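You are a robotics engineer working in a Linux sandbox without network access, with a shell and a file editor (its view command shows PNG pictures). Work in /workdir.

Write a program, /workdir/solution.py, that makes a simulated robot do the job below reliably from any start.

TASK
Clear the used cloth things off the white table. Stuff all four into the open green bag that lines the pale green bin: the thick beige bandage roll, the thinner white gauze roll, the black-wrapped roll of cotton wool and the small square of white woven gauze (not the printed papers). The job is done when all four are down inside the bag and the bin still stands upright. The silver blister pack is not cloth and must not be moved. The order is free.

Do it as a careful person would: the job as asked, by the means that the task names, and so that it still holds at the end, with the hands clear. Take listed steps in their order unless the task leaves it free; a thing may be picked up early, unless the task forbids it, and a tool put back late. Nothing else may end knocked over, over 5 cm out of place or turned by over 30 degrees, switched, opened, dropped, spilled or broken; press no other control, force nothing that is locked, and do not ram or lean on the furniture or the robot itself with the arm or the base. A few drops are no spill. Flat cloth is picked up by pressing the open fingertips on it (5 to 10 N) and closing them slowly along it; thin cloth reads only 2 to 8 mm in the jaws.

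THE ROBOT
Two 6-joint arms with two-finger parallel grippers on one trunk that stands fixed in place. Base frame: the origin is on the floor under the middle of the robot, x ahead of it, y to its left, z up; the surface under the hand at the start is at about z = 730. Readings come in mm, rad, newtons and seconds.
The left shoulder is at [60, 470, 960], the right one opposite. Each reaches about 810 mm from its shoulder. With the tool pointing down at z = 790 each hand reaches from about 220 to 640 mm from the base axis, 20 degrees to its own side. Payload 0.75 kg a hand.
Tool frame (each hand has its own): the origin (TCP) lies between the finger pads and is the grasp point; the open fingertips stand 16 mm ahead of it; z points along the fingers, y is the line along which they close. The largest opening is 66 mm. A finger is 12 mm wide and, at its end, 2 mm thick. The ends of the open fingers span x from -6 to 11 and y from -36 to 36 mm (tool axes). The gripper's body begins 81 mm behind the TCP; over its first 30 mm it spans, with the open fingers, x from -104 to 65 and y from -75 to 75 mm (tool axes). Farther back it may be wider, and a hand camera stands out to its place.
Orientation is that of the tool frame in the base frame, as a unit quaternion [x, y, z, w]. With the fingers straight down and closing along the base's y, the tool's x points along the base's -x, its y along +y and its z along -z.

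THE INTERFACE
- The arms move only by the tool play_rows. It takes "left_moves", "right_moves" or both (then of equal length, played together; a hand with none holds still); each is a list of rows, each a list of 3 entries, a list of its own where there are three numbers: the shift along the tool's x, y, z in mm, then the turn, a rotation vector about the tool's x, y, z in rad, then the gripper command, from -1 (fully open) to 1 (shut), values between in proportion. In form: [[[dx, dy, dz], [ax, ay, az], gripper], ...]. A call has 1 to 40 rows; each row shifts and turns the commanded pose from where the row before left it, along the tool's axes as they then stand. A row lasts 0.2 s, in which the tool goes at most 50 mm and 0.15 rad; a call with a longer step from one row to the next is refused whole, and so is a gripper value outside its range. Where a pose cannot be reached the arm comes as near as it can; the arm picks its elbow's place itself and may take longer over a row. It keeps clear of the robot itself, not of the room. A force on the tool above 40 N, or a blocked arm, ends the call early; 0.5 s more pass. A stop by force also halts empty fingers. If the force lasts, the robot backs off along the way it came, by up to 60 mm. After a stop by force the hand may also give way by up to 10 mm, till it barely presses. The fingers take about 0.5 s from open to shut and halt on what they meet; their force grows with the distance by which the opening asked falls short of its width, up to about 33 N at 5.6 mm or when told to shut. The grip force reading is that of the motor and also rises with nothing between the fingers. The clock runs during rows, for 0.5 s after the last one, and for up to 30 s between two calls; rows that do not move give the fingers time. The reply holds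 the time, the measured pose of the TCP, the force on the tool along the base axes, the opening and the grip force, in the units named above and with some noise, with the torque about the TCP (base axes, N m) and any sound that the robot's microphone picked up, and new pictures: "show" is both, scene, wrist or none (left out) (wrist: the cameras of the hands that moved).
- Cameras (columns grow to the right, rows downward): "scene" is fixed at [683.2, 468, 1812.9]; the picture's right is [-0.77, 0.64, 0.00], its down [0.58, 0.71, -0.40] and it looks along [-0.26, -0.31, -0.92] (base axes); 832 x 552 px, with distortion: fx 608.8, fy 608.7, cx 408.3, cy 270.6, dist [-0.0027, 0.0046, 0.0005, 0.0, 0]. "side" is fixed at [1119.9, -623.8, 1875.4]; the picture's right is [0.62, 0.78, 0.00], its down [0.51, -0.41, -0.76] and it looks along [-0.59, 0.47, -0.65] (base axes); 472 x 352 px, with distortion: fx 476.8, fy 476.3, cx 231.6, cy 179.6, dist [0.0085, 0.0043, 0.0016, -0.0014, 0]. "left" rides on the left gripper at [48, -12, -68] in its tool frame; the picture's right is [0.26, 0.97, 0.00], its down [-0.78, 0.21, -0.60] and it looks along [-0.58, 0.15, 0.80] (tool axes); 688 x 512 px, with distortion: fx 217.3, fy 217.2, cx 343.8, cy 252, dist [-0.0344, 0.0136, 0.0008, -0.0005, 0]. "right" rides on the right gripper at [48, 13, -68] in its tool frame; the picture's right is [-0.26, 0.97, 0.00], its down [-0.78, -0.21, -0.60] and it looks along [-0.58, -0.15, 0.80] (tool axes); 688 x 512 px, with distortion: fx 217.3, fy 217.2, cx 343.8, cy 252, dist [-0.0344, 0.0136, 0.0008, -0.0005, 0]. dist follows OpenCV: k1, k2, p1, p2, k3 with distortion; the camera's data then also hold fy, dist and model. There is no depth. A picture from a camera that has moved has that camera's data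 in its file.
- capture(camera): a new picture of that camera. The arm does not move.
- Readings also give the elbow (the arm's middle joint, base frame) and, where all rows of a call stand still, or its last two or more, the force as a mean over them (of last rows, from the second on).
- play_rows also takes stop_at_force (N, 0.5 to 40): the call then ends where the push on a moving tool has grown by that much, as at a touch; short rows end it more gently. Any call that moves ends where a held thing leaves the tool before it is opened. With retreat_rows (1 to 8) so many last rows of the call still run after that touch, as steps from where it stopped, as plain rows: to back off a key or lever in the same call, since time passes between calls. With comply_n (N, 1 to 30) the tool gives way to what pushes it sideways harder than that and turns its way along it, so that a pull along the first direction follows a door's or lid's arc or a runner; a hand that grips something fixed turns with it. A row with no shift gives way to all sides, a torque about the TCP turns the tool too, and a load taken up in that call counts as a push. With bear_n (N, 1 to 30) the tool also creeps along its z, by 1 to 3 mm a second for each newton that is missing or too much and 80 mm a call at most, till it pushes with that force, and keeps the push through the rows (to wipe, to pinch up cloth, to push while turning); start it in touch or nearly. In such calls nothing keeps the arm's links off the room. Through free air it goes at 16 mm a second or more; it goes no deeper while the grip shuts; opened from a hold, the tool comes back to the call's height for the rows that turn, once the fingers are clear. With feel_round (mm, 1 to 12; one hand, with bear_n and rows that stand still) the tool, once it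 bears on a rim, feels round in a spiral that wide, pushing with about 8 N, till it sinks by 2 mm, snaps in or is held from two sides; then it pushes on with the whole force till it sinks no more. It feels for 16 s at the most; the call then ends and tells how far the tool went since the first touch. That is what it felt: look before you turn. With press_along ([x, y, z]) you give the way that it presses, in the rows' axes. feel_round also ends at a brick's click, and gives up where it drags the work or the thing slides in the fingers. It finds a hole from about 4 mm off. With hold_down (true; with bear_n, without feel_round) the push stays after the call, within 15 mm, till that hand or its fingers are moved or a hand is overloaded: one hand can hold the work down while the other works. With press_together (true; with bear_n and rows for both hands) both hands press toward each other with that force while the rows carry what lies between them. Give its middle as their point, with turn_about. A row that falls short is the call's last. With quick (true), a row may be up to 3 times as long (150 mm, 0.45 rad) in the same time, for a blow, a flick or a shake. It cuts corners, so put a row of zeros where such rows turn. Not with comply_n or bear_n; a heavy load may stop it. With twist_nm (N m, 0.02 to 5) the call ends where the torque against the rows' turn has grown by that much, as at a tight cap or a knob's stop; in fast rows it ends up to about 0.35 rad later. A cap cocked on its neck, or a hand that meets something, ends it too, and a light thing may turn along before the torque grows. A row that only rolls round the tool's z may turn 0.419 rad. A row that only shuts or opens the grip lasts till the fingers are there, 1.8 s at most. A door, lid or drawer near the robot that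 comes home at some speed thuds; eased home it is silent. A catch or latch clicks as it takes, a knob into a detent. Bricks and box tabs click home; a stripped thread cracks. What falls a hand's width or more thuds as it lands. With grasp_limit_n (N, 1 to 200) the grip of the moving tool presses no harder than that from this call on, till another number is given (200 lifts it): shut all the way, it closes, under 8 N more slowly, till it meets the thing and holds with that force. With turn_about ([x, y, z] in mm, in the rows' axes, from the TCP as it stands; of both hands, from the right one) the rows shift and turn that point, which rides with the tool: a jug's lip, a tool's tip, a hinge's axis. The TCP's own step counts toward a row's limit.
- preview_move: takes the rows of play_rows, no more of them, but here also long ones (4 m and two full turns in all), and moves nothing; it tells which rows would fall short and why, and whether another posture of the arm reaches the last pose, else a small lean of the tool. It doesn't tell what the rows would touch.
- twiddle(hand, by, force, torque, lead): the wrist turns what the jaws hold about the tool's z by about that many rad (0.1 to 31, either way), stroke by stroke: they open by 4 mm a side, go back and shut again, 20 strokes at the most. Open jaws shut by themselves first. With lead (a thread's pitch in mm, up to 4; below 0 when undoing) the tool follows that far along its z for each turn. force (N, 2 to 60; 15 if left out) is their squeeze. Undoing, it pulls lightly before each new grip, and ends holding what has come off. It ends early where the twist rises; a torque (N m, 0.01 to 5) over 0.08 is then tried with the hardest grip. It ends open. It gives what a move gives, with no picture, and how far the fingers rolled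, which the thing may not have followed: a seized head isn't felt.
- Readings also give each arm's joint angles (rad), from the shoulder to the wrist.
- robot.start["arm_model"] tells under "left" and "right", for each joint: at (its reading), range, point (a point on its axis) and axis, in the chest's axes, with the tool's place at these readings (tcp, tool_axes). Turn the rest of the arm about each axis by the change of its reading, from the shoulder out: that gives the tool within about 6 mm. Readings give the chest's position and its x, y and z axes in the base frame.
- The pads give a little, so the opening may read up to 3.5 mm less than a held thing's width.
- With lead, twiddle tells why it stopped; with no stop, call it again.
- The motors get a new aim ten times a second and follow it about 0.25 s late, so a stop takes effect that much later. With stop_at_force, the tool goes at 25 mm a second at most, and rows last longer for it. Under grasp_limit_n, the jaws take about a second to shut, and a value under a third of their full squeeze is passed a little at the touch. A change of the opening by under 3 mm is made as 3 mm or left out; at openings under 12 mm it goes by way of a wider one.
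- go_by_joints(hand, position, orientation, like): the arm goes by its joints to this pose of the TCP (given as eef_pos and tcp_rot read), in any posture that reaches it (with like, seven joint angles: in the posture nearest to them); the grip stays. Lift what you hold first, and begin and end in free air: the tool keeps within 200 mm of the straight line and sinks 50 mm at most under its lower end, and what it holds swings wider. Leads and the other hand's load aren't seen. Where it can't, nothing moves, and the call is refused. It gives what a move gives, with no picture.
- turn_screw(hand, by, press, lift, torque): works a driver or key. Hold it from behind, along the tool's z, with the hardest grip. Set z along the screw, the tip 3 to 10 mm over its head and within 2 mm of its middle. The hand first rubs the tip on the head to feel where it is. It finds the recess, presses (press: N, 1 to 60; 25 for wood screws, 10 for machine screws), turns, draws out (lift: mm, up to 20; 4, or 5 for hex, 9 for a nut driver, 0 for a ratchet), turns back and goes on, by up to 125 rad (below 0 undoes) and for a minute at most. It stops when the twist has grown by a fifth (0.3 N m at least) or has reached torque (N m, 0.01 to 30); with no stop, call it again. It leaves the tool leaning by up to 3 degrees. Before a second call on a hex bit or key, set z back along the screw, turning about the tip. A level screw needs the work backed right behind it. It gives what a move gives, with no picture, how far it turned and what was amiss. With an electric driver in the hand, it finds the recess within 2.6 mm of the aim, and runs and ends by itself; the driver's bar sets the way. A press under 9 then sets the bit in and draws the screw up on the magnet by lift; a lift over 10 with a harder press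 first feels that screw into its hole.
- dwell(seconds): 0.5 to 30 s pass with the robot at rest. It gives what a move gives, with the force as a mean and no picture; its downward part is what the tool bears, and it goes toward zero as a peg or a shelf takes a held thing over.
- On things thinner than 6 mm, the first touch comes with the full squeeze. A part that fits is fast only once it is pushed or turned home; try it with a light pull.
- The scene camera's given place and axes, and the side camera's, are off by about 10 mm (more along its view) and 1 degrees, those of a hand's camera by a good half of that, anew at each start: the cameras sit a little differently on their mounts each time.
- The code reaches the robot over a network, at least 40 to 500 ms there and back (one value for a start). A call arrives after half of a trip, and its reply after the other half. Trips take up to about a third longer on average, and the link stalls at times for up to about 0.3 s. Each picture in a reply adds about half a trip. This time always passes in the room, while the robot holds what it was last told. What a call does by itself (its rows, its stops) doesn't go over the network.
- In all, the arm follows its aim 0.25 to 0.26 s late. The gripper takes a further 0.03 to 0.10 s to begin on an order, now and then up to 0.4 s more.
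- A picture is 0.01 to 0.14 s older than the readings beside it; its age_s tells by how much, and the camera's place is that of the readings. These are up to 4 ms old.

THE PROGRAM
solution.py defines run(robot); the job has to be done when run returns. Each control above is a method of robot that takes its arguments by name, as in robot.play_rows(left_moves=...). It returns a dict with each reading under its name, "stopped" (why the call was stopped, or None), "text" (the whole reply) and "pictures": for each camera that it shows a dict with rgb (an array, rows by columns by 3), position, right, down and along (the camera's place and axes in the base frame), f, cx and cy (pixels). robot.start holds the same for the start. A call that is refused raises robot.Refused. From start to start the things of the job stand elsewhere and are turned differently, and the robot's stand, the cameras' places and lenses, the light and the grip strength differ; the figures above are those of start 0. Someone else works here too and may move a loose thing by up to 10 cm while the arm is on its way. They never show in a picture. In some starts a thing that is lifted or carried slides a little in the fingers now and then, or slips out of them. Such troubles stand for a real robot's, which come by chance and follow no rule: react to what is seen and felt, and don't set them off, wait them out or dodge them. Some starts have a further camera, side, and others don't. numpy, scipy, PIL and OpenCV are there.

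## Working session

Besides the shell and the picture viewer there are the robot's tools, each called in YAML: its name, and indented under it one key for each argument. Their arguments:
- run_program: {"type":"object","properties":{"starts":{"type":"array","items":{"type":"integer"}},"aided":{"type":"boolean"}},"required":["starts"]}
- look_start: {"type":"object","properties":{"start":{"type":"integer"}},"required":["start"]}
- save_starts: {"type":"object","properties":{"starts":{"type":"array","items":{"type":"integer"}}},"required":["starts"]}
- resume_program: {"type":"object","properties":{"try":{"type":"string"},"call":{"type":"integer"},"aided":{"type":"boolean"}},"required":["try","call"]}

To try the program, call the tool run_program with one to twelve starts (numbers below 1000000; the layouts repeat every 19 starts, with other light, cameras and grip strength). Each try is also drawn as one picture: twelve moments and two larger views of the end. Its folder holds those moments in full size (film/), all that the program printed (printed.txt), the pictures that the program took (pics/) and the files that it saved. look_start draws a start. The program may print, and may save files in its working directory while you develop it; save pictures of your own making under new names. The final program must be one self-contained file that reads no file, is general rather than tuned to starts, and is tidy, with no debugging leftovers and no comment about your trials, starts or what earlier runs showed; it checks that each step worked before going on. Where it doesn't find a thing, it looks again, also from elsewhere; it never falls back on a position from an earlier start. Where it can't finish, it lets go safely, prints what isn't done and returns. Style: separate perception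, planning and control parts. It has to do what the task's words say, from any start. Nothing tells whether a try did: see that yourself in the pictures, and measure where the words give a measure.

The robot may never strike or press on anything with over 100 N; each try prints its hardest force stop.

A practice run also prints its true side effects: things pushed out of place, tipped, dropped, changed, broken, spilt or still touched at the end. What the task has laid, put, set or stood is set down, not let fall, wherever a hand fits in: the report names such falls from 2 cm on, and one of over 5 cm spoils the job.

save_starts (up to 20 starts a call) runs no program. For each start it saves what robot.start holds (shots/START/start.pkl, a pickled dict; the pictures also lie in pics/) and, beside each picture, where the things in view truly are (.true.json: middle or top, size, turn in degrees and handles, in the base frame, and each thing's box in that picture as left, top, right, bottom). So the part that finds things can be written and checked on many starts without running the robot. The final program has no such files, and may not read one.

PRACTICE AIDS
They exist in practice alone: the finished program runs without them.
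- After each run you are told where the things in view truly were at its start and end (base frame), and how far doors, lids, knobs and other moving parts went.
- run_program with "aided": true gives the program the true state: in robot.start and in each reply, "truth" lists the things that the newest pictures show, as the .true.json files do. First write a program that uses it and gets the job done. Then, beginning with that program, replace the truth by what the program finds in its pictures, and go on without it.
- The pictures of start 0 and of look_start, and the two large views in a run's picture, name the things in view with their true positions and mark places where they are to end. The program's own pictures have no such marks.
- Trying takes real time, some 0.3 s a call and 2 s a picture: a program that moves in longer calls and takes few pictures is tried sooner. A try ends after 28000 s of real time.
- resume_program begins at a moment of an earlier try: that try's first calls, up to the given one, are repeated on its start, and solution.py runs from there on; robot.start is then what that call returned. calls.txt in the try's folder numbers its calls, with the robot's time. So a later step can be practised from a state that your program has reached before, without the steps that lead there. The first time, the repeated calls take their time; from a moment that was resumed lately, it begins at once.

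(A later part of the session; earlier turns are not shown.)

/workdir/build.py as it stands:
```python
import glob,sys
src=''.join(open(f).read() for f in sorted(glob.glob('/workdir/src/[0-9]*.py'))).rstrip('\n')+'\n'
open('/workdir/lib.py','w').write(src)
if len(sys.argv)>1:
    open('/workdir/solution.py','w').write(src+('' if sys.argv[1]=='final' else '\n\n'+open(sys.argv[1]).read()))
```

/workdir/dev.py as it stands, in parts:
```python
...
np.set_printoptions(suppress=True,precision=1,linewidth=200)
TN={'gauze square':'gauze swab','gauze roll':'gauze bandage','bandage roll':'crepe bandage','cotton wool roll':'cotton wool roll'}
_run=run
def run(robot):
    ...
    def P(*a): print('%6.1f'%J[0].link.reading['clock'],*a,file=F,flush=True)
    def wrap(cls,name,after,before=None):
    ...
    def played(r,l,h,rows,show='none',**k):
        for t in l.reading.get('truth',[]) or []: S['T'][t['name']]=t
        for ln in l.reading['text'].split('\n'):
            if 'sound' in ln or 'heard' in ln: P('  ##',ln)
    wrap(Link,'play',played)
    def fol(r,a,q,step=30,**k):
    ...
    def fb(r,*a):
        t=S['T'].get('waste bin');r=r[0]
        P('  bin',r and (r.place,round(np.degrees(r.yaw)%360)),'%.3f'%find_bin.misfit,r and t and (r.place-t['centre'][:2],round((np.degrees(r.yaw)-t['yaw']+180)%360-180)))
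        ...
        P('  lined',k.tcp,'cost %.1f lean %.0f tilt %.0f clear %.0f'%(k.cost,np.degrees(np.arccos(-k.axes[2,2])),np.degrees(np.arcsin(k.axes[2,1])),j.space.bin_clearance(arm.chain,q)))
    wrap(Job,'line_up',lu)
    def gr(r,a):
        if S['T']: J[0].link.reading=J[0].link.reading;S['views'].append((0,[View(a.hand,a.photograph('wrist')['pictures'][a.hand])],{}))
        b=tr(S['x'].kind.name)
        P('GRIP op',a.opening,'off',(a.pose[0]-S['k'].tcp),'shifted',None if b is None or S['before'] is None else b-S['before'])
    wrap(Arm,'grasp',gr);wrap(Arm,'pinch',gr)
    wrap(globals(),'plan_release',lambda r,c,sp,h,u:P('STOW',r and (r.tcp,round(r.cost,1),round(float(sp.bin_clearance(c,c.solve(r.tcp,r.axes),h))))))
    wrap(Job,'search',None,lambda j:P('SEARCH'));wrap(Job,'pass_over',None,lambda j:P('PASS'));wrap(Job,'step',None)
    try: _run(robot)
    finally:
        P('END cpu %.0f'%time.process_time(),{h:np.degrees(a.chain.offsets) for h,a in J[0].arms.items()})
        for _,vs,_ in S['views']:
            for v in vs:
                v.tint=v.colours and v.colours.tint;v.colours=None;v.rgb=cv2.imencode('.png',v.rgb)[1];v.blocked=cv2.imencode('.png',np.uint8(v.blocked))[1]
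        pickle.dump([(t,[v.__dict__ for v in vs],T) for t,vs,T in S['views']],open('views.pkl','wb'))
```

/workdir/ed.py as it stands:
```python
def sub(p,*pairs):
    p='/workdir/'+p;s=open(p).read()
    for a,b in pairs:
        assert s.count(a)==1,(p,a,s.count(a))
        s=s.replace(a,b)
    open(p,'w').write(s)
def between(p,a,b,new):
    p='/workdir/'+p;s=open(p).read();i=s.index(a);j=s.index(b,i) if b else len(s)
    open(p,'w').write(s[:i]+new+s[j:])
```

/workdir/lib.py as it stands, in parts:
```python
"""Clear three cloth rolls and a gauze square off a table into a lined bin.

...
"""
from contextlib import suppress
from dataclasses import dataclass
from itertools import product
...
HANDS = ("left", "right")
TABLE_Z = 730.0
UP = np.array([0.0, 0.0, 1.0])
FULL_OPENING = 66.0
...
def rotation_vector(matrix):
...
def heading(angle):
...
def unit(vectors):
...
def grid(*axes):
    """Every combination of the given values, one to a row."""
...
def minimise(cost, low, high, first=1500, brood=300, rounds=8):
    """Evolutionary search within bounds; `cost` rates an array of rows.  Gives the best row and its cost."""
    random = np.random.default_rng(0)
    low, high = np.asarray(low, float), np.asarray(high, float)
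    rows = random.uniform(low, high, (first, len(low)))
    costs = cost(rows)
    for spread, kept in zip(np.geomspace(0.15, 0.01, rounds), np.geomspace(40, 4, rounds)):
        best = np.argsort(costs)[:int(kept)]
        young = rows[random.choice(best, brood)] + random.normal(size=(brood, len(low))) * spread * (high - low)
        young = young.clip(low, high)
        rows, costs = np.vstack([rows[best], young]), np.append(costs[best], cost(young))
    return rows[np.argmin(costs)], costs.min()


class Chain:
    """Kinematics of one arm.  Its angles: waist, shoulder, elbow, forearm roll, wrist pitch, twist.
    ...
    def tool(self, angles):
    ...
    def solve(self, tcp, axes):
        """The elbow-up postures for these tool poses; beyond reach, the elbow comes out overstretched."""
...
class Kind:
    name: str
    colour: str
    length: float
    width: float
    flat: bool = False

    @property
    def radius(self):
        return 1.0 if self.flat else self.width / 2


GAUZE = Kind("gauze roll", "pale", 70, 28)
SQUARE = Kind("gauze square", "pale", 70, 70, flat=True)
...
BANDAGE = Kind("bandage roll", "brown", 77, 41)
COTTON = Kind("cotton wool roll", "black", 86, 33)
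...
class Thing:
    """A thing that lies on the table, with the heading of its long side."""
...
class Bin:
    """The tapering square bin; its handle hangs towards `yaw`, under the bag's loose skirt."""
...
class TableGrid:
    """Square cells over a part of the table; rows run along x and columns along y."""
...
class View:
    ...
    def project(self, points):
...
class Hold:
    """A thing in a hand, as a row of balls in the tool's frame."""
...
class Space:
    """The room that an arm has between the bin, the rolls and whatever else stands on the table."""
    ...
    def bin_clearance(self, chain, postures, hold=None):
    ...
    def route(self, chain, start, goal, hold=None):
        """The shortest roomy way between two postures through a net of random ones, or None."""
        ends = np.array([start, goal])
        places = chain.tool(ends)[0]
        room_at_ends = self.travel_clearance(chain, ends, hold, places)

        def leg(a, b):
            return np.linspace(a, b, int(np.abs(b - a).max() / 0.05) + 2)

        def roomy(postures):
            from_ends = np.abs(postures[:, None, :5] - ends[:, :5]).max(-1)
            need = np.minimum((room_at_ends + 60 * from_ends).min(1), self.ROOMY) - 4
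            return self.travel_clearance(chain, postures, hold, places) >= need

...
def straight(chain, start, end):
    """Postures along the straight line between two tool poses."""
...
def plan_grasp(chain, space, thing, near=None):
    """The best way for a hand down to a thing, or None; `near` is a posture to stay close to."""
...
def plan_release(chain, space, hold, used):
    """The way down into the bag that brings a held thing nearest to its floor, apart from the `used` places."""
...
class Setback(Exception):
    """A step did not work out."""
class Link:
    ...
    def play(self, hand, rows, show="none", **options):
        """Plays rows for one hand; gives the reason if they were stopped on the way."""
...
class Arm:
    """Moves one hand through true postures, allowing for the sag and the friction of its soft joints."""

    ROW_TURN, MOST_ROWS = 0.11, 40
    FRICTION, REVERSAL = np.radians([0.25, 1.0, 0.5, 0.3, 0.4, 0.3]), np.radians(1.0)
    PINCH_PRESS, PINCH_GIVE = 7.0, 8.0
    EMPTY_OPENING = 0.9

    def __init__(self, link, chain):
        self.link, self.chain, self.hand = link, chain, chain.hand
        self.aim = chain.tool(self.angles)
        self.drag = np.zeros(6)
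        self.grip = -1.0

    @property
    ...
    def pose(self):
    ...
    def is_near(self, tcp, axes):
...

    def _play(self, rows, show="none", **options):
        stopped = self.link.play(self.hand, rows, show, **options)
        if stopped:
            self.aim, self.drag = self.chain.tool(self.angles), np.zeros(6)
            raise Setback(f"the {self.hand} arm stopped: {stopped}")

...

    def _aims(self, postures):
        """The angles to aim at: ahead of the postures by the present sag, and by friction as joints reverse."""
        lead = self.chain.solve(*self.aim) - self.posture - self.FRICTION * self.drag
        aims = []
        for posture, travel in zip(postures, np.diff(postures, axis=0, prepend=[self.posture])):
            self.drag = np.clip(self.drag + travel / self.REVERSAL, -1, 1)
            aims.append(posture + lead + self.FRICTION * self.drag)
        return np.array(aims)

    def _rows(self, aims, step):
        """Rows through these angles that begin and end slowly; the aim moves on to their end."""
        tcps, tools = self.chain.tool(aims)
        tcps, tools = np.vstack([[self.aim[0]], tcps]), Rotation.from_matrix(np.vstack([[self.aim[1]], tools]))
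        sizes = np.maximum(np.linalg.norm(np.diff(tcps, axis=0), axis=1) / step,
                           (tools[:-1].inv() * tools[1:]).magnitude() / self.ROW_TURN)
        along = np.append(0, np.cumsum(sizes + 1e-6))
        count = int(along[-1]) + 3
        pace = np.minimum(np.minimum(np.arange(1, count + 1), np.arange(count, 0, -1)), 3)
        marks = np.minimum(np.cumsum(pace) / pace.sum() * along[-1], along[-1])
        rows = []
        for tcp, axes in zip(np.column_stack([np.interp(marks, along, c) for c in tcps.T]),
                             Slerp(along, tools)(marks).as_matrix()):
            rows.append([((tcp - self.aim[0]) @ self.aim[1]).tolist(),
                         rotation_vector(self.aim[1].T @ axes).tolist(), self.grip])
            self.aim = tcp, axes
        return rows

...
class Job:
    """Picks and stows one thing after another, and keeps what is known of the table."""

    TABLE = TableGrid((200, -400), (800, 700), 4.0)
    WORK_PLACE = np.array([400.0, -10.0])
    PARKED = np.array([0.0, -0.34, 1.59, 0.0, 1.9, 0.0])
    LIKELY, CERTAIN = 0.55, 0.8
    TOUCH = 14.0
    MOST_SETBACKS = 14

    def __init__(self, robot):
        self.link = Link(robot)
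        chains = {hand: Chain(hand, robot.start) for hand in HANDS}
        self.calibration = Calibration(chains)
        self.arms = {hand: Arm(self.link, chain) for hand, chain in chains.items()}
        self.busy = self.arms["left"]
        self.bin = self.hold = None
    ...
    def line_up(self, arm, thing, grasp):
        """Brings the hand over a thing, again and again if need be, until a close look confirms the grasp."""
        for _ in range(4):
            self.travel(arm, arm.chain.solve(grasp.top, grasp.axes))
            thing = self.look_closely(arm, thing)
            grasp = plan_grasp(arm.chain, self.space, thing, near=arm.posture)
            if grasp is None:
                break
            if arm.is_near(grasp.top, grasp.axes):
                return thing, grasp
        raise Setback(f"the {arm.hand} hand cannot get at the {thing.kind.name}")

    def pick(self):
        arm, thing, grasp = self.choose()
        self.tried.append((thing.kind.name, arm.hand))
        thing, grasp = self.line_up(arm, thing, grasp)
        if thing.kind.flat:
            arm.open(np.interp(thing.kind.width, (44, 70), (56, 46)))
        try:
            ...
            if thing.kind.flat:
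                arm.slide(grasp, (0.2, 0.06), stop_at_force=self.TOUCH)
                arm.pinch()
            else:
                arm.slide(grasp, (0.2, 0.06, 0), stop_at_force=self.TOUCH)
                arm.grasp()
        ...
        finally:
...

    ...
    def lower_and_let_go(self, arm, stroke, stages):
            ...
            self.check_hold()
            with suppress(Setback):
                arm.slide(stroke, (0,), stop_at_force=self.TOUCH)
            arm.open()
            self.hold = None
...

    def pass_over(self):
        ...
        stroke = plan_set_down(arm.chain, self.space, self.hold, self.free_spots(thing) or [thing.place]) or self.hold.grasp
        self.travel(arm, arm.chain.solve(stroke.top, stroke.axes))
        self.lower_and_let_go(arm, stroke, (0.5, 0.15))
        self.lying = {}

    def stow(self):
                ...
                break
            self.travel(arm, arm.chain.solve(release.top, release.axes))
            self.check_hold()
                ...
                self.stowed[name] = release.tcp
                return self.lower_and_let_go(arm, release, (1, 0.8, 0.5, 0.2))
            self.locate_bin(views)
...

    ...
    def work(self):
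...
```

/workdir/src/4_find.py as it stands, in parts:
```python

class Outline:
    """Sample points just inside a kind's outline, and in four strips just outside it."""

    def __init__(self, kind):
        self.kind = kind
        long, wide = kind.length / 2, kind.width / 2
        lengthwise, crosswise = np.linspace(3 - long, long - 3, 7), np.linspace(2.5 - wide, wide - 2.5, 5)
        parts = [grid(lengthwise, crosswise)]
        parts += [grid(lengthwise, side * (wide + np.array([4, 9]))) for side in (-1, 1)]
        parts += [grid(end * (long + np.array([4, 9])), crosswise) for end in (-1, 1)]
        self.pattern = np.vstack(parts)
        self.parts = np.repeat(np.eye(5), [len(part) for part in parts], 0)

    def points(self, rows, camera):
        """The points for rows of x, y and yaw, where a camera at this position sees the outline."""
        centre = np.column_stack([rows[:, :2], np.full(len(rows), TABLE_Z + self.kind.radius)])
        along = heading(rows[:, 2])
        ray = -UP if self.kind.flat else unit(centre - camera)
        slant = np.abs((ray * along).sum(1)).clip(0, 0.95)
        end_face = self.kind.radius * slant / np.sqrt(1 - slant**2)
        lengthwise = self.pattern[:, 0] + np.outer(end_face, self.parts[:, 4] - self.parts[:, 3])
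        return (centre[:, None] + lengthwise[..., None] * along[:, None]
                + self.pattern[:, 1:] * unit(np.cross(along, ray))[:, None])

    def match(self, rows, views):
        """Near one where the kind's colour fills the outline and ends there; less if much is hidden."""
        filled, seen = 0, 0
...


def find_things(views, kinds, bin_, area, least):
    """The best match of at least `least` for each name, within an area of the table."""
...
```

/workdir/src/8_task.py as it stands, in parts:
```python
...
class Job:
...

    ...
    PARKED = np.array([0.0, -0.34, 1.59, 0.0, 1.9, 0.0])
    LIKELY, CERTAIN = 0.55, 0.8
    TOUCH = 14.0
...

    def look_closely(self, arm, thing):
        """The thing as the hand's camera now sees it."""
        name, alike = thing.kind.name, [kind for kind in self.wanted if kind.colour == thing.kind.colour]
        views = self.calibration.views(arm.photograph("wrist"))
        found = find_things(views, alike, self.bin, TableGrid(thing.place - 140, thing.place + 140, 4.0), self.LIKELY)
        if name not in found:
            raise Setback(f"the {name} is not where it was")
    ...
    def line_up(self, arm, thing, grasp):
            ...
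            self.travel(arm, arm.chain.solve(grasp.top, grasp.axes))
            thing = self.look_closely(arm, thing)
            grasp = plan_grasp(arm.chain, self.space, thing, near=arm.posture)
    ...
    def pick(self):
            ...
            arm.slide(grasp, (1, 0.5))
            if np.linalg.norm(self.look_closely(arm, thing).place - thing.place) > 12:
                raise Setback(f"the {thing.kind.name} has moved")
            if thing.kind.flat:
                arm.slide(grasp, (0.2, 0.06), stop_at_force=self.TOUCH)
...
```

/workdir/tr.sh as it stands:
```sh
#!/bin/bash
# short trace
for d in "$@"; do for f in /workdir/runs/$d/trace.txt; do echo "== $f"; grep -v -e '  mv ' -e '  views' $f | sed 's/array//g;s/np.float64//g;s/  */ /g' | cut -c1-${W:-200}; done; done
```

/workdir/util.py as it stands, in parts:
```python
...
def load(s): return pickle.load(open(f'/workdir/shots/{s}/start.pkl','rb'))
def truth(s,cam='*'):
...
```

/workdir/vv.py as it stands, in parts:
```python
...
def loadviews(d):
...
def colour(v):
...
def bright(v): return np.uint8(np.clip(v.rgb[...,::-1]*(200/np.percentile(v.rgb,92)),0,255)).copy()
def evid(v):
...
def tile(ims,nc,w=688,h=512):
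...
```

```bash
cd /workdir && sed -n 14,22p runs/008_start11/calls.txt | cut -c1-300; tail -32 runs/008_start18/trace.txt | grep -v STOW | cut -c1-200 | head -12; grep -n -A22 'PICK left bandage' runs/008_start18/trace.txt | cut -c1-170; ./tr.sh 008_start11 | grep -v -e '!!' -e 'gauze s' -e SEARCH | head -40
```

```text
14 37.5 s play_rows
15 39.1 s play_rows
16 40.8 s play_rows
17 42.4 s play_rows
18 43.8 s play_rows
19 46.7 s play_rows
20 47.5 s play_rows
21 56.9 s play_rows
22 57.7 s play_rows
 350.2   found bandage [553.1  76.3] 180 s0.78 e[-5.9 -3.7]
 352.4    mv l [517.3  66.2 771.4] err [0.9 1.3 0.7] 0.3 F [-13.2  18.    7.1] op 66.1
 353.7    mv l [526.3  67.9 762.2] err [-0.1 -1.2  0.5] 0.5 F [-14.2  18.5   8.1] op 66.1
 354.8    mv l [531.2  70.9 758.7] err [ 0.6 -0.1  0.8] 0.4 F [-8.7 11.1  6.9] op 66.1
 357.8 GRIP op 36.4 off [ 2.2 -0.6  0.3] shifted [ 2. -1.  0.]
 359.6    mv l [490.3  61.  778.9] err [ -4.9   5.1 -10.9] 1.5 F [ 13.8 -20.3 -11.8] op 36.4
 361.2    mv l [459.2  39.8 822.7] err [-0.5 -1.   1.1] 0.3 F [  9.5 -18.7  -8.8] op 36.4
 361.2   !! step no free way for the left arm
 361.2   !! step no free way for the left arm
 361.2   !! step no free way for the left arm
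 361.2   !! step no free way for the left arm
 361.2   !! step no free way for the left arm
187: 338.9 PICK left bandage roll cost 5.1
188- 344.7    mv l [457.2  46.9 808.8] err [-4.  -1.8 -6.7] 1.7 F [ 0.4 -3.7  3.9] op 66.1
189- 345.5   views 30 [('left', 0)] [array([0., 0., 0.])]
190- 345.5   found bandage [545.7  81.9] 37 s0.76 e[-13.3   1.9]
191- 345.5   lined [530.6  71.  757.9] cost 5.2 lean 51 tilt -4 clear 20
192- 347.9    mv l [460.7  42.6 820.5] err [ 1.1  1.8 -1.1] 0.6 F [-8.8 15.9  4.3] op 66.1
193- 349.4    mv l [496.7  55.7 790.5] err [ 1.6 -0.2  0.7] 0.3 F [-11.7  17.5   7.4] op 66.1
194- 350.2   views 31 [('left', 0)] [array([0., 0., 0.])]
195- 350.2   found bandage [553.1  76.3] 180 s0.78 e[-5.9 -3.7]
196- 352.4    mv l [517.3  66.2 771.4] err [0.9 1.3 0.7] 0.3 F [-13.2  18.    7.1] op 66.1
197- 353.7    mv l [526.3  67.9 762.2] err [-0.1 -1.2  0.5] 0.5 F [-14.2  18.5   8.1] op 66.1
198- 354.8    mv l [531.2  70.9 758.7] err [ 0.6 -0.1  0.8] 0.4 F [-8.7 11.1  6.9] op 66.1
199- 357.8 GRIP op 36.4 off [ 2.2 -0.6  0.3] shifted [ 2. -1.  0.]
200- 359.6    mv l [490.3  61.  778.9] err [ -4.9   5.1 -10.9] 1.5 F [ 13.8 -20.3 -11.8] op 36.4
201- 361.2    mv l [459.2  39.8 822.7] err [-0.5 -1.   1.1] 0.3 F [  9.5 -18.7  -8.8] op 36.4
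202- 361.2 STOW (array([424.4, 255.2, 805.3]), np.float64(1.8), 14)
203- 361.2   !! step no free way for the left arm
204- 361.2 STOW (array([424.4, 255.2, 805.3]), np.float64(1.8), 14)
205- 361.2   !! step no free way for the left arm
206- 361.2 STOW (array([424.4, 255.2, 805.3]), np.float64(1.8), 14)
207- 361.2   !! step no free way for the left arm
208- 361.2 STOW (array([424.4, 255.2, 805.3]), np.float64(1.8), 14)
209- 361.2   !! step no free way for the left arm
== /workdir/runs/008_start11/trace.txt
 0.0 bin (([437.5, 338.8]), 268) 0.032 (([-4.5, 0.8]), 0)
 15.2 bin (([439. , 332.3]), 267) 0.046 (([-3. , -5.7]), -1)
 26.5 lined [368.4 0.9 747.6] cost 0.0 lean 4 tilt 0 clear 61
 47.5 PICK left cotton wool roll cost 0.8
 57.7 found cotton [498.8 17.6] 181 s0.91 e[-1.2 -3.4]
 57.7 lined [493.5 17.5 753.8] cost 0.8 lean 32 tilt 0 clear 43
 62.0 found cotton [496.9 19.3] 181 s0.91 e[-3.1 -1.7]
 70.1 GRIP op 25.2 off [-0.8 -0.5 -0.2] shifted [1. 1. 1.]
 73.6 STOW (([441.2, 339.1, 788.7]), (1.0), 16)
 83.7 bin (([443. , 333.7]), 267) 0.087 (([ 1. , -4.3]), -1)
 111.3 lined [371.2 0.5 747.5] cost 0.1 lean 3 tilt 0 clear 59
 130.2 PICK left gauze roll cost 1.9
 138.2 lined [368. 111.6 753.6] cost 1.9 lean 34 tilt -0 clear 31
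 150.8 GRIP op 19.3 off [ 1.2 -0.7 6. ] shifted [4. 0. 1.]
 154.1 STOW (([427.7, 326.9, 783.6]), (1.5), 15)
 163.0 bin (([440.4, 332.5]), 267) 0.132 (([-1.6, -5.5]), -1)
 163.0 bin (([440.4, 332.4]), 267) 0.132 (([-1.6, -5.6]), -1)
 169.0 bin (([439.8, 330.2]), 267) 0.106 (([-2.2, -7.8]), -1)
 169.0 STOW (([425.7, 332.6, 789.2]), (1.4), 16)
 177.3 bin (([438.1, 334.3]), 268) 0.053 (([-3.9, -3.7]), 0)
 205.4 lined [367.9 1. 747.5] cost 0.0 lean 3 tilt 0 clear 61
 241.2 lined [373.4 7.5 747.9] cost 0.1 lean 5 tilt 0 clear 43
 275.7 lined [369.9 2.1 747.6] cost 0.0 lean 3 tilt 0 clear 59
 311.5 lined [370.5 6.2 747.8] cost 0.1 lean 4 tilt 0 clear 46
 346.5 lined [370.7 3.3 747.6] cost 0.0 lean 3 tilt 0 clear 58
 382.1 lined [371. 5.7 747.7] cost 0.1 lean 4 tilt 0 clear 47
 409.3 PICK left bandage roll cost 4.8
 418.1 found bandage [508.6 125.1] 187 s0.85 e[-0.4 -4.9]
 418.1 lined [508.3 124.6 758.5] cost 6.1 lean 50 tilt 3 clear 6
 423.5 found bandage [500.9 121.1] 181 s0.78 e[-8.1 -8.9]
 431.7 GRIP op 35.9 off [-0.3 -1.9 -0.5] shifted [ 2. -3. 0.]
 435.2 STOW (([454.3, 322.5, 781.2]), (1.4), 15)
 442.5 bin (([440.3, 331. ]), 268) 0.074 (([-1.7, -7. ]), 0)
 470.0 lined [370.5 3.6 747.5] cost 0.0 lean 3 tilt 0 clear 59
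 504.5 lined [370. 4.9 747.8] cost 0.1 lean 4 tilt 0 clear 47
 540.8 lined [370.4 2.5 747.6] cost 0.0 lean 3 tilt 0 clear 59
 576.1 lined [369.6 5. 747.7] cost 0.1 lean 4 tilt 0 clear 48
 609.4 lined [370.8 1.8 747.5] cost 0.0 lean 3 tilt 0 clear 59
 644.6 lined [370.1 4.9 747.7] cost 0.1 lean 4 tilt 0 clear 47
```

```bash
cd /workdir && python3 - <<'E'
from ed import *
between('src/4_find.py','class Outline:','    def match(','''class Outline:
    """Sample points just inside a kind's outline, and in four strips just outside it."""

    def __init__(self, kind):
        self.kind = kind
        long, wide = kind.length / 2, kind.width / 2
        lengthwise, crosswise = np.linspace(3 - long, long - 3, 7), np.linspace(2.5 - wide, wide - 2.5, 5)
        parts = [grid(lengthwise, crosswise)]
        parts += [grid(lengthwise, side * (wide + np.array([3, 8]))) for side in (-1, 1)]
        parts += [grid(end * (long + np.array([4, 9])), crosswise) for end in (-1, 1)]
        self.pattern = np.vstack(parts)
        self.parts = np.repeat(np.eye(5), [len(part) for part in parts], 0)
        self.bulge = np.sqrt(np.maximum(kind.radius**2 - self.pattern[:, 1]**2, 0))
        # An end face that is in view belongs to the outline, unless it is of another colour.
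        self.ends = (self.parts[:, 4] - self.parts[:, 3]) * (kind is not COTTON)

    def points(self, rows, camera):
        """The points for rows of x, y and yaw, where a camera at this position sees the outline."""
        centre = np.column_stack([rows[:, :2], np.full(len(rows), TABLE_Z + self.kind.radius)])
        along, sight = heading(rows[:, 2]), UP if self.kind.flat else camera - centre
        across = unit(np.cross(along, sight))
        bulge = np.where(np.outer((sight * along).sum(1), self.ends) > self.kind.length / 2, -self.bulge, self.bulge)
        return (centre[:, None] + self.pattern[:, :1] * along[:, None] + self.pattern[:, 1:] * across[:, None]
                + bulge[..., None] * np.cross(across, along)[:, None])

''')
E
python3 build.py; cat > t13.py <<'E'
from vv import *
import sys
TN={'gauze square':'gauze swab','gauze roll':'gauze bandage','bandage roll':'crepe bandage','cotton wool roll':'cotton wool roll'}
K={'b':BANDAGE,'c':COTTON,'g':GAUZE,'s':SQUARE}
ims=[]
for a in sys.argv[1:]:
    d,k,idx=a.split(':');L=loadviews(glob.glob('runs/'+d)[0]);k=K[k]
    for i in idx.split(','):
        t,V,T=L[int(i)];v=colour(V[-1]);c=np.array(T[TN[k.name]]['centre'][:2]);b=T['waste bin']
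        x=find_things([v],[k],Bin(np.array(b['centre'][:2]),np.radians(b['yaw'])),TableGrid(c-100,c+100,4.),.1).get(k.name)
        p=v.project(np.append(c,745)).astype(int).clip((130,100),(688-130,412));o=[]
        for im in (bright(v),evid(v)):
            im=cv2.resize(im[p[1]-100:p[1]+100,p[0]-130:p[0]+130],None,fx=1.5,fy=1.5)
            if x:
                O=Outline(k)
                for q,pt in zip(v.project(O.points(np.array([[*x.place,x.yaw]]),v.position)[0]),O.parts[:,0]): cv2.circle(im,tuple(((q-p+(130,100))*1.5).astype(int).tolist()),1,(0,255,255) if pt else (255,0,255),-1)
                cv2.putText(im,'%s %s %.0f %.2f'%(i,x.place-c,np.degrees(x.yaw),x.score),(2,14),0,.5,(0,120,255),2)
            ims.append(im)
tile(ims,4,390,300)
E
grep -B1 -e 'found bandage' -e 'found cotton' runs/008_start{0,11,18}/trace.txt | grep -A1 "views [0-9]* \[('[lr]" | grep -v '^--' | awk '/views/{a=$1" "$4} /found/{print a,$4}' | tr '\n' ';' | sed 's/runs.008_//g;s/.trace.txt-//g'
```

```text
start0 12 bandage;start0 13 bandage;start0 16 cotton;start0 17 cotton;start11 7 cotton;start11 8 cotton;start11 38 bandage;start11 39 bandage;start18 22 cotton;start18 23 cotton;start18 26 cotton;start18 27 cotton;start18 30 bandage;start18 31 bandage;
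```

```bash
cd /workdir && OMP_NUM_THREADS=1 python3 t13.py 008_start18:b:30,31 008_start11:b:38,39 008_start0:b:13 008_start0:c:17 008_start18:c:26,27
```

```text
(no output)
```

View /workdir/v/a.png

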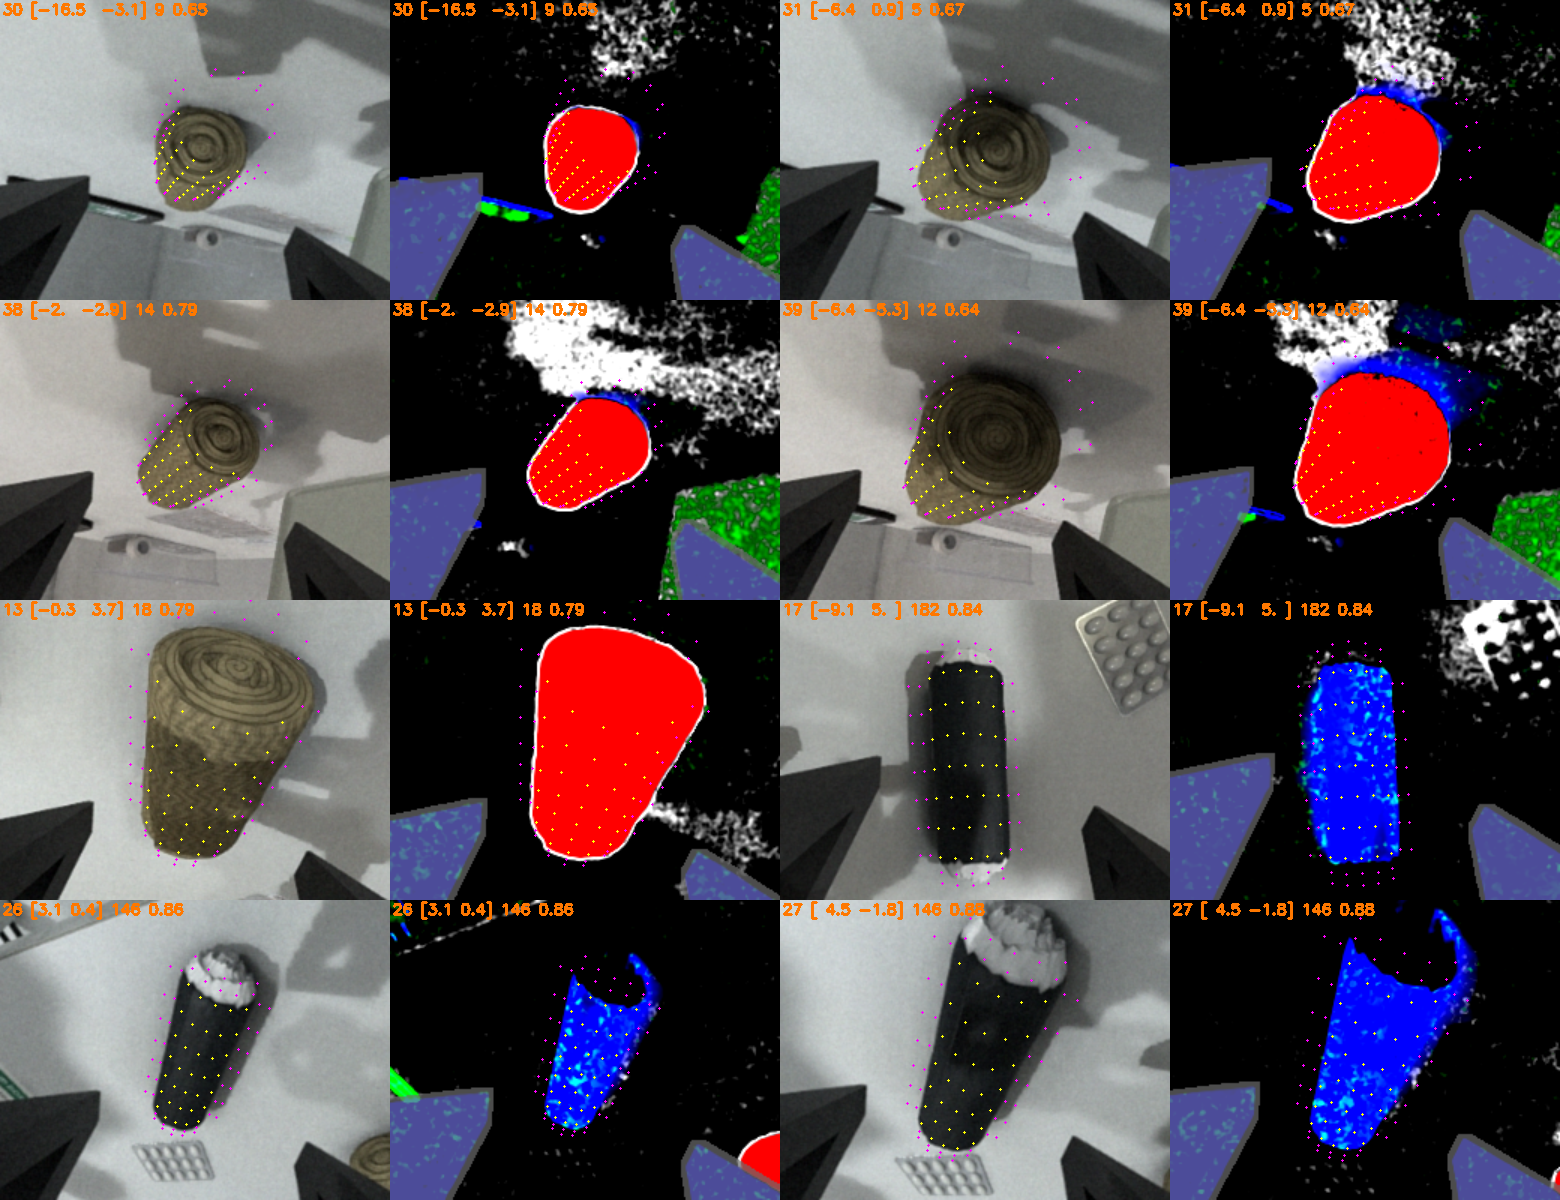

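```bash
cd /workdir && python3 - <<'E'
from ed import *
between('src/4_find.py','class Outline:','    def match(','''class Outline:
    """Sample points just inside a kind's outline, and in four strips just outside it."""

    def __init__(self, kind):
        self.kind = kind
        wide = kind.width / 2
        lengthwise, crosswise = np.linspace(-1, 1, 7), np.linspace(2.5 - wide, wide - 2.5, 5)
        parts = [grid(lengthwise, crosswise, [-3])]
        parts += [grid(0.9 * lengthwise, side * (wide + np.array([4, 9])), [0]) for side in (-1, 1)]
        parts += [grid([end], crosswise, [4, 9]) for end in (-1, 1)]
        self.lengthwise, self.crosswise, self.beyond = np.vstack(parts).T[..., None]
        self.bulge = np.sqrt(np.maximum(kind.radius**2 - self.crosswise**2, 0))
        self.parts = np.repeat(np.eye(5), [len(part) for part in parts], 0)

    def points(self, rows, camera):
        """The points for rows of x, y and yaw, where a camera at this position sees the outline."""
        centre = np.column_stack([rows[:, :2], np.full(len(rows), TABLE_Z + self.kind.radius)])[:, None]
        along, sight = heading(rows[:, 2:]), UP if self.kind.flat else camera - centre
        across, long = unit(np.cross(along, sight)), self.kind.length / 2
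        # An end face that is in view belongs to the outline, but for the white ones of the cotton wool.
        ahead = (sight * along).sum(-1, keepdims=True)
        face = np.sign(ahead) * (np.abs(ahead) > long) * (self.kind is not COTTON)
        return (centre + self.lengthwise * (long * along + self.beyond * unit(np.cross(sight, across)))
                + self.crosswise * across + self.bulge * (1 - face**2 - face * self.lengthwise) * np.cross(across, along))

''')
sub('src/6_plan.py',
('''        """The shortest roomy way between two postures through a net of random ones, or None."""
        ends = np.array([start, goal])
''','''        """A short way between two postures, with as much room round it as can be had, or None."""
        for seed, room in enumerate((self.ROOMY, 35, 25, 15, 8)):
            path = self._route(chain, np.array([start, goal]), hold, room, np.random.default_rng(seed))
            if path is not None:
                return path
        return None

    def _route(self, chain, ends, hold, room, random):
        """The shortest way through a net of random postures that has this room, or gains it from its ends on."""
'''),
("            need = np.minimum((room_at_ends + 60 * from_ends).min(1), self.ROOMY) - 4","            need = np.minimum((room_at_ends + room * from_ends).min(1), room) - 4"),
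('''        random = np.random.default_rng(0)
        nodes = start + random.uniform(-0.1, 1.1, (1500, 1)).clip(0, 1) * (goal - start)''','''        nodes = ends[0] + random.uniform(-0.2, 1.2, (1500, 1)).clip(0, 1) * (ends[1] - ends[0])'''))
between('src/7_control.py','    def _play(self','    def _aims(','''    def _play(self, poses, grips, show="none", **options):
        """One row to each of the poses; after a stop, the aim lies on their line as far as the hand got."""
        poses = [self.aim, *poses]
        rows = [[((tcp - start) @ axes).tolist(), rotation_vector(axes.T @ turned).tolist(), grip]
                for (start, axes), (tcp, turned), grip in zip(poses, poses[1:], grips)]
        stopped = self.link.play(self.hand, rows, show, **options)
        self.aim, self.grip = poses[-1], grips[-1]
        if stopped:
            self.aim, self.drag = self.chain.tool(self.angles), np.zeros(6)
            raise Setback(f"the {self.hand} arm stopped: {stopped}")

    def _work_fingers(self, grips, **options):
        self._play([self.aim] * len(grips), grips, **options)

''')
between('src/7_control.py','    def _rows(self',None,'''    def _paced(self, aims, step):
        """Poses through these angles, one to a row, that begin and end slowly."""
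        tcps, tools = self.chain.tool(aims)
        tcps, tools = np.vstack([[self.aim[0]], tcps]), Rotation.from_matrix(np.vstack([[self.aim[1]], tools]))
        sizes = np.maximum(np.linalg.norm(np.diff(tcps, axis=0), axis=1) / step,
                           (tools[:-1].inv() * tools[1:]).magnitude() / self.ROW_TURN)
        along = np.append(0, np.cumsum(sizes + 1e-6))
        count = int(along[-1]) + 3
        pace = np.minimum(np.minimum(np.arange(1, count + 1), np.arange(count, 0, -1)), 3)
        marks = np.minimum(np.cumsum(pace) / pace.sum() * along[-1], along[-1])
        return list(zip(np.column_stack([np.interp(marks, along, column) for column in tcps.T]),
                        Slerp(along, tools)(marks).as_matrix()))

    def follow(self, postures, step=30.0):
        """Plays a path at `step` a row at the most."""
        poses = self._paced(self._aims(postures), step)
        for first in range(0, len(poses), self.MOST_ROWS):
            self._play(poses[first:first + self.MOST_ROWS], [self.grip] * self.MOST_ROWS)

    def slide(self, stroke, shares):
        """Goes along a stroke in stages, each of which makes up for the error of the one before."""
        for share in shares:
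            self.follow(straight(self.chain, self.pose, (stroke.at(share), stroke.axes)), 20.0)

    def descend(self, stroke, shares):
        """Slides down a stroke, and gives up where the hand stays behind."""
        for share in shares:
            self.slide(stroke, [share])
            if (self.pose[0] - stroke.at(share)) @ unit(stroke.back) > self.MOST_LAG:
                raise Setback(f"something is in the {self.hand} hand's way")

    def bear(self, force, grips):
        """Sinks until the hand presses with this force, and keeps it up while the fingers work."""
        height = self.pose[0][2]
        self._work_fingers(grips, bear_n=force, press_along=(-UP @ self.aim[1]).tolist())
        self.aim = self.aim[0] + (self.pose[0][2] - height - force) * UP, self.aim[1]

    def open(self, opening=FULL_OPENING):
        self._work_fingers([1 - 2 * opening / FULL_OPENING] * 4)

    def grasp(self):
        self._work_fingers([-0.5, 0.0, 0.5] + [1.0] * 4)

    def pinch(self):
        """Presses the fingertips on the table and draws them together slowly."""
        self.bear(self.PINCH_PRESS, [self.grip] * 14 + np.linspace(self.grip, 1, 16).tolist() + [1.0] * 3)

    def set_down(self, height):
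        """Sinks by about this height, or until the held thing bears on something."""
        self.bear(self.SET_PRESS, [self.grip] * int(height / 3.2 + 4))

    def photograph(self, show):
        self._work_fingers([self.grip], show=show)
        return self.link.reading
''')
sub('src/7_control.py',("    PINCH_PRESS, PINCH_GIVE = 7.0, 8.0\n","    PINCH_PRESS, SET_PRESS = 7.0, 3.0\n    MOST_LAG = 8.0\n"),
('''        """One row to each of the poses; after a stop, the aim lies on their line as far as the hand got."""
''',''))
sub('src/6_plan.py',('''    @property
    def top(self):
        return self.tcp + self.back
''','''    def at(self, share):
        return self.tcp + share * self.back

    def entry(self, chain):
        """The posture at the stroke's upper end."""
        return chain.solve(self.at(1), self.axes)
'''))
sub('src/8_task.py',
("arm.chain.solve(grasp.top, grasp.axes)","grasp.entry(arm.chain)"),("arm.is_near(grasp.top,","arm.is_near(grasp.at(1),"),
("arm.chain.solve(stroke.top, stroke.axes)","stroke.entry(arm.chain)"),("arm.chain.solve(release.top, release.axes)","release.entry(arm.chain)"),
("    TOUCH = 14.0\n",""),
("arm.slide(grasp, (0.2, 0.06), stop_at_force=self.TOUCH)","arm.descend(grasp, (0.35, 0.22, 0.1))"),
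("arm.slide(grasp, (0.2, 0.06, 0), stop_at_force=self.TOUCH)","arm.descend(grasp, (0.35, 0.22, 0.1, 0.03, 0))"),
('''            with suppress(Setback):
                arm.slide(stroke, (0,), stop_at_force=self.TOUCH)
''','''            arm.set_down(stages[-1] * stroke.back[2])
'''),
("(0.5, 0.15))","(0.5, 0.2))"),("(1, 0.8, 0.5, 0.2)","(1, 0.8, 0.5, 0.23)"))
sub('src/1_geometry.py',("from contextlib import suppress\n",""))
sub('dev.py',("    wrap(Job,'search'","    wrap(Arm,'set_down',lambda r,a,h:P('SET',a.pose[0],'F',np.array(a.link.reading[a.hand+'_ft_force'])))\n    wrap(Job,'search'"),
("            if 'sound' in ln or 'heard' in ln: P('  ##',ln)","            if 'sound' in ln or 'heard' in ln: P('  ##',ln)\n        if r: P('  ## stop',r,np.array(l.reading[h+'_eef_pos']),np.array(l.reading[h+'_ft_force']),l.reading[h+'_opening'])"))
E
python3 build.py dev.py; OMP_NUM_THREADS=1 python3 t13.py 008_start18:b:30,31 008_start11:b:38,39 008_start0:b:13 008_start0:c:17 008_start18:c:26,27
cat > t9.py <<'E'
from lib import *
from util import load,truth
import time,sys
np.set_printoptions(suppress=True,precision=0,linewidth=200)
NAMES={'gauze swab':(SQUARE,21),'gauze bandage':(GAUZE,91),'crepe bandage':(BANDAGE,17),'cotton wool roll':(COTTON,1)}
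R=Space._route;used=[]
def _r(s,c,e,h,room,rnd): used.append(room);return R(s,c,e,h,room,rnd)
Space._route=_r
for s in map(int,sys.argv[1:]):
    st=load(s);T=truth(s);ch={h:Chain(h,st) for h in HANDS};c=ch['left']
    th=[Thing(k,np.array(T[n]['centre'][:2]),np.radians(y)) for n,(k,y) in NAMES.items()]
    B=Bin(np.array(T['waste bin']['centre'][:2]),np.radians(T['waste bin']['yaw']));out=[]
    for i,x in enumerate(th):
        sp=Space(B,th[i:i+1]);k=plan_grasp(c,sp,x)
        if k is None: out.append('none');continue
        h=Hold('left',x,k);r=plan_release(c,sp,h,[]);t=time.process_time()
        p=sp.route(c,k.entry(c),r.entry(c),h)
        out.append('%s %.1f z%.0f %s room %d clear %.0f t%.1f'%(x.kind.name[:3],k.cost,r.tcp[2]-(h.radius-(h.points@r.axes[2]).min())-736,None if p is None else len(p),used[-1],-1 if p is None else sp.bin_clearance(c,p,h).min(),time.process_time()-t))
    print(s,' | '.join(out))
E
OMP_NUM_THREADS=1 python3 t9.py 18 11 10 14 3 6 0
```

```text
18 gau 0.5 z2 43 room 50 clear 59 t1.7 | gau 2.3 z0 28 room 50 clear 49 t2.0 | ban 5.1 z0 51 room 50 clear 42 t2.3 | cot 4.3 z0 45 room 50 clear 48 t0.9
11 gau 0.0 z0 42 room 50 clear 50 t0.4 | gau 1.9 z0 27 room 50 clear 36 t3.5 | ban 4.5 z0 53 room 50 clear 29 t1.5 | cot 0.7 z0 32 room 50 clear 46 t1.2
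10 gau 0.2 z0 47 room 50 clear 54 t1.1 | gau 0.6 z0 41 room 50 clear 50 t2.9 | ban 3.4 z0 47 room 50 clear 30 t3.4 | cot 2.4 z1 49 room 50 clear 48 t1.2
14 gau 0.2 z0 56 room 50 clear 59 t0.9 | gau 1.0 z0 27 room 50 clear 51 t1.7 | ban 3.3 z0 27 room 50 clear 29 t2.1 | cot 2.5 z0 50 room 50 clear 48 t1.0
3 gau 0.3 z2 26 room 50 clear 47 t0.4 | gau 1.0 z1 22 room 50 clear 49 t1.2 | ban 2.6 z0 23 room 50 clear 47 t1.4 | cot 2.9 z0 29 room 50 clear 56 t1.9
6 gau 0.4 z0 24 room 50 clear 47 t0.4 | gau 0.3 z0 21 room 50 clear 46 t1.5 | ban 0.7 z0 22 room 35 clear 32 t5.7 | cot 3.0 z0 32 room 50 clear 53 t2.7
0 gau 0.3 z0 43 room 50 clear 47 t1.2 | gau 0.3 z3 21 room 50 clear 51 t2.1 | ban 0.4 z0 58 room 50 clear 47 t0.9 | cot 2.2 z0 48 room 50 clear 48 t1.3
```

View /workdir/v/a.png

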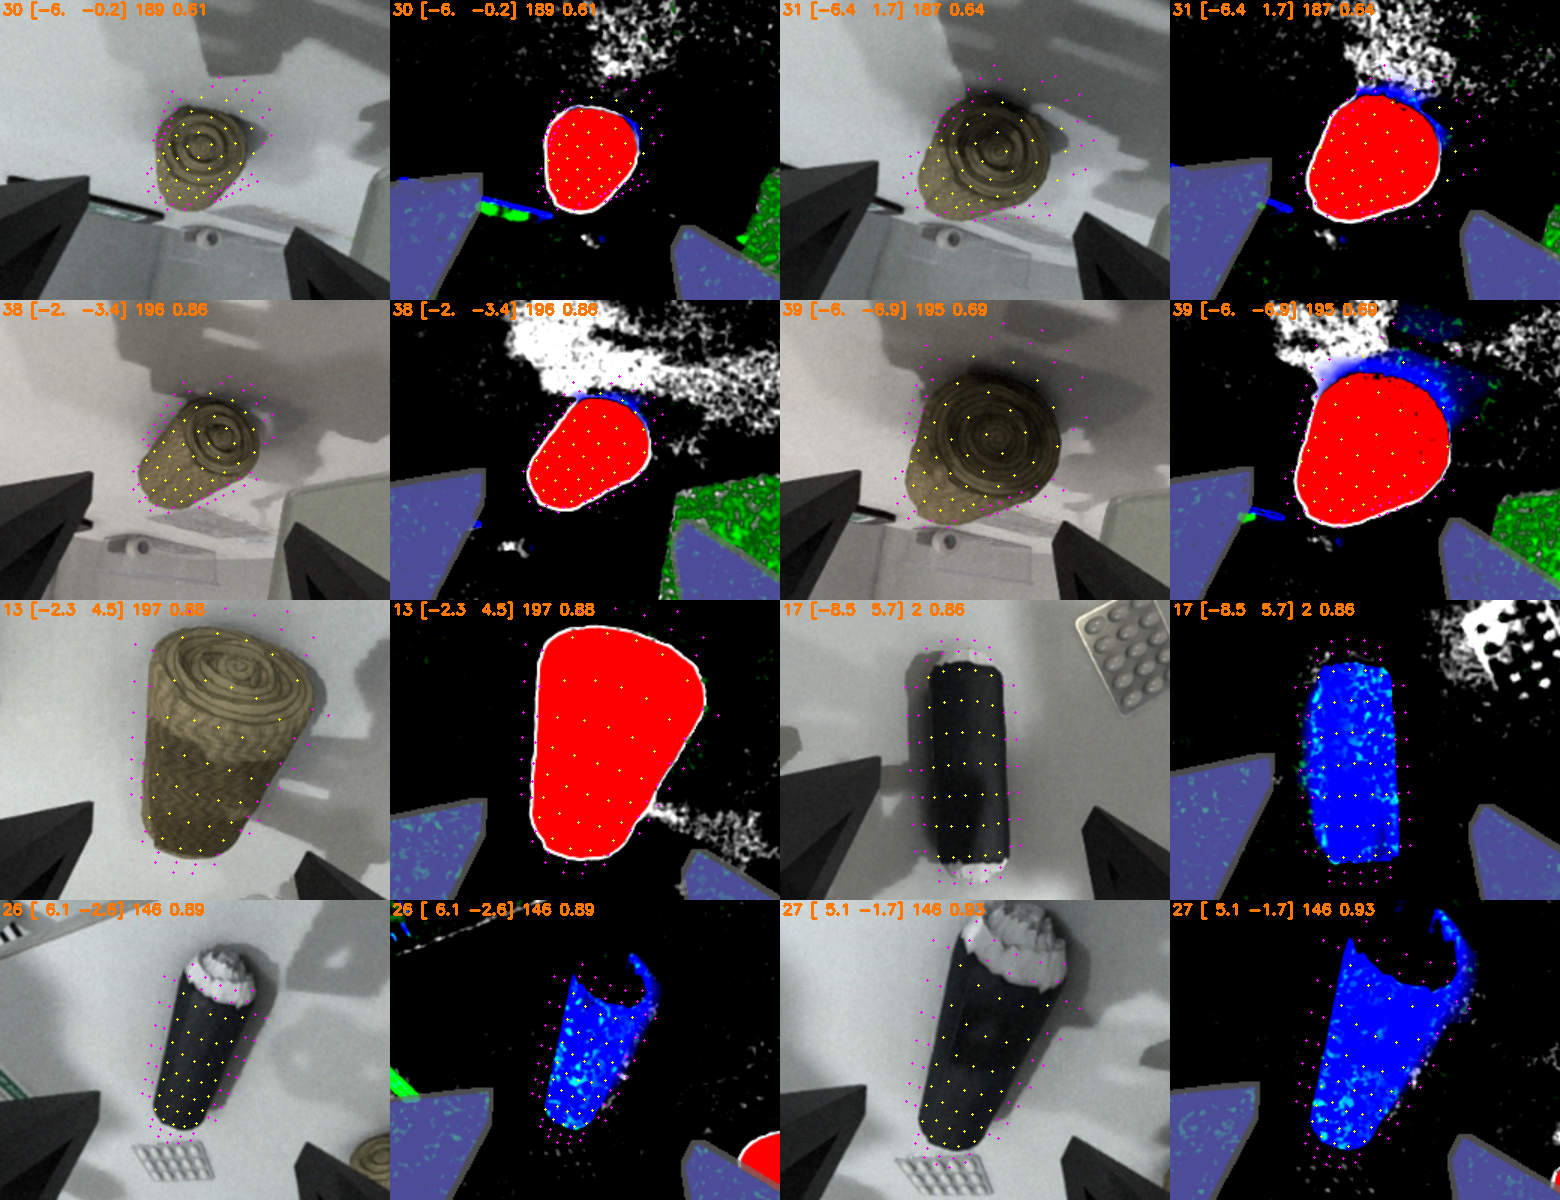

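```bash
cd /workdir && python3 - <<'E'
from ed import *
sub('src/8_task.py',
("TableGrid(thing.place - 140, thing.place + 140, 4.0), self.LIKELY)\n        if name not in found:","TableGrid(thing.place - 100, thing.place + 100, 4.0), self.PLAUSIBLE)\n        if name not in found or np.linalg.norm(found[name].place - thing.place) > within:"),
("    def look_closely(self, arm, thing):\n        \"\"\"The thing as the hand's camera now sees it.\"\"\"","    def look_closely(self, arm, thing, within):\n        \"\"\"The thing as the hand's camera now sees it, which has to be within this distance of where it was.\"\"\""),
("thing = self.look_closely(arm, thing)","thing = self.look_closely(arm, thing, 35)"),
('''            if np.linalg.norm(self.look_closely(arm, thing).place - thing.place) > 12:
                raise Setback(f"the {thing.kind.name} has moved")
''','''            self.look_closely(arm, thing, 14)
'''),
("LIKELY, CERTAIN = 0.55, 0.8","PLAUSIBLE, LIKELY, CERTAIN = 0.4, 0.55, 0.8"))
sub('src/7_control.py',('stopped: {stopped}")','stopped: {stopped[:90]}")'))
E
python3 build.py dev.py
```

```text
(no output)
```

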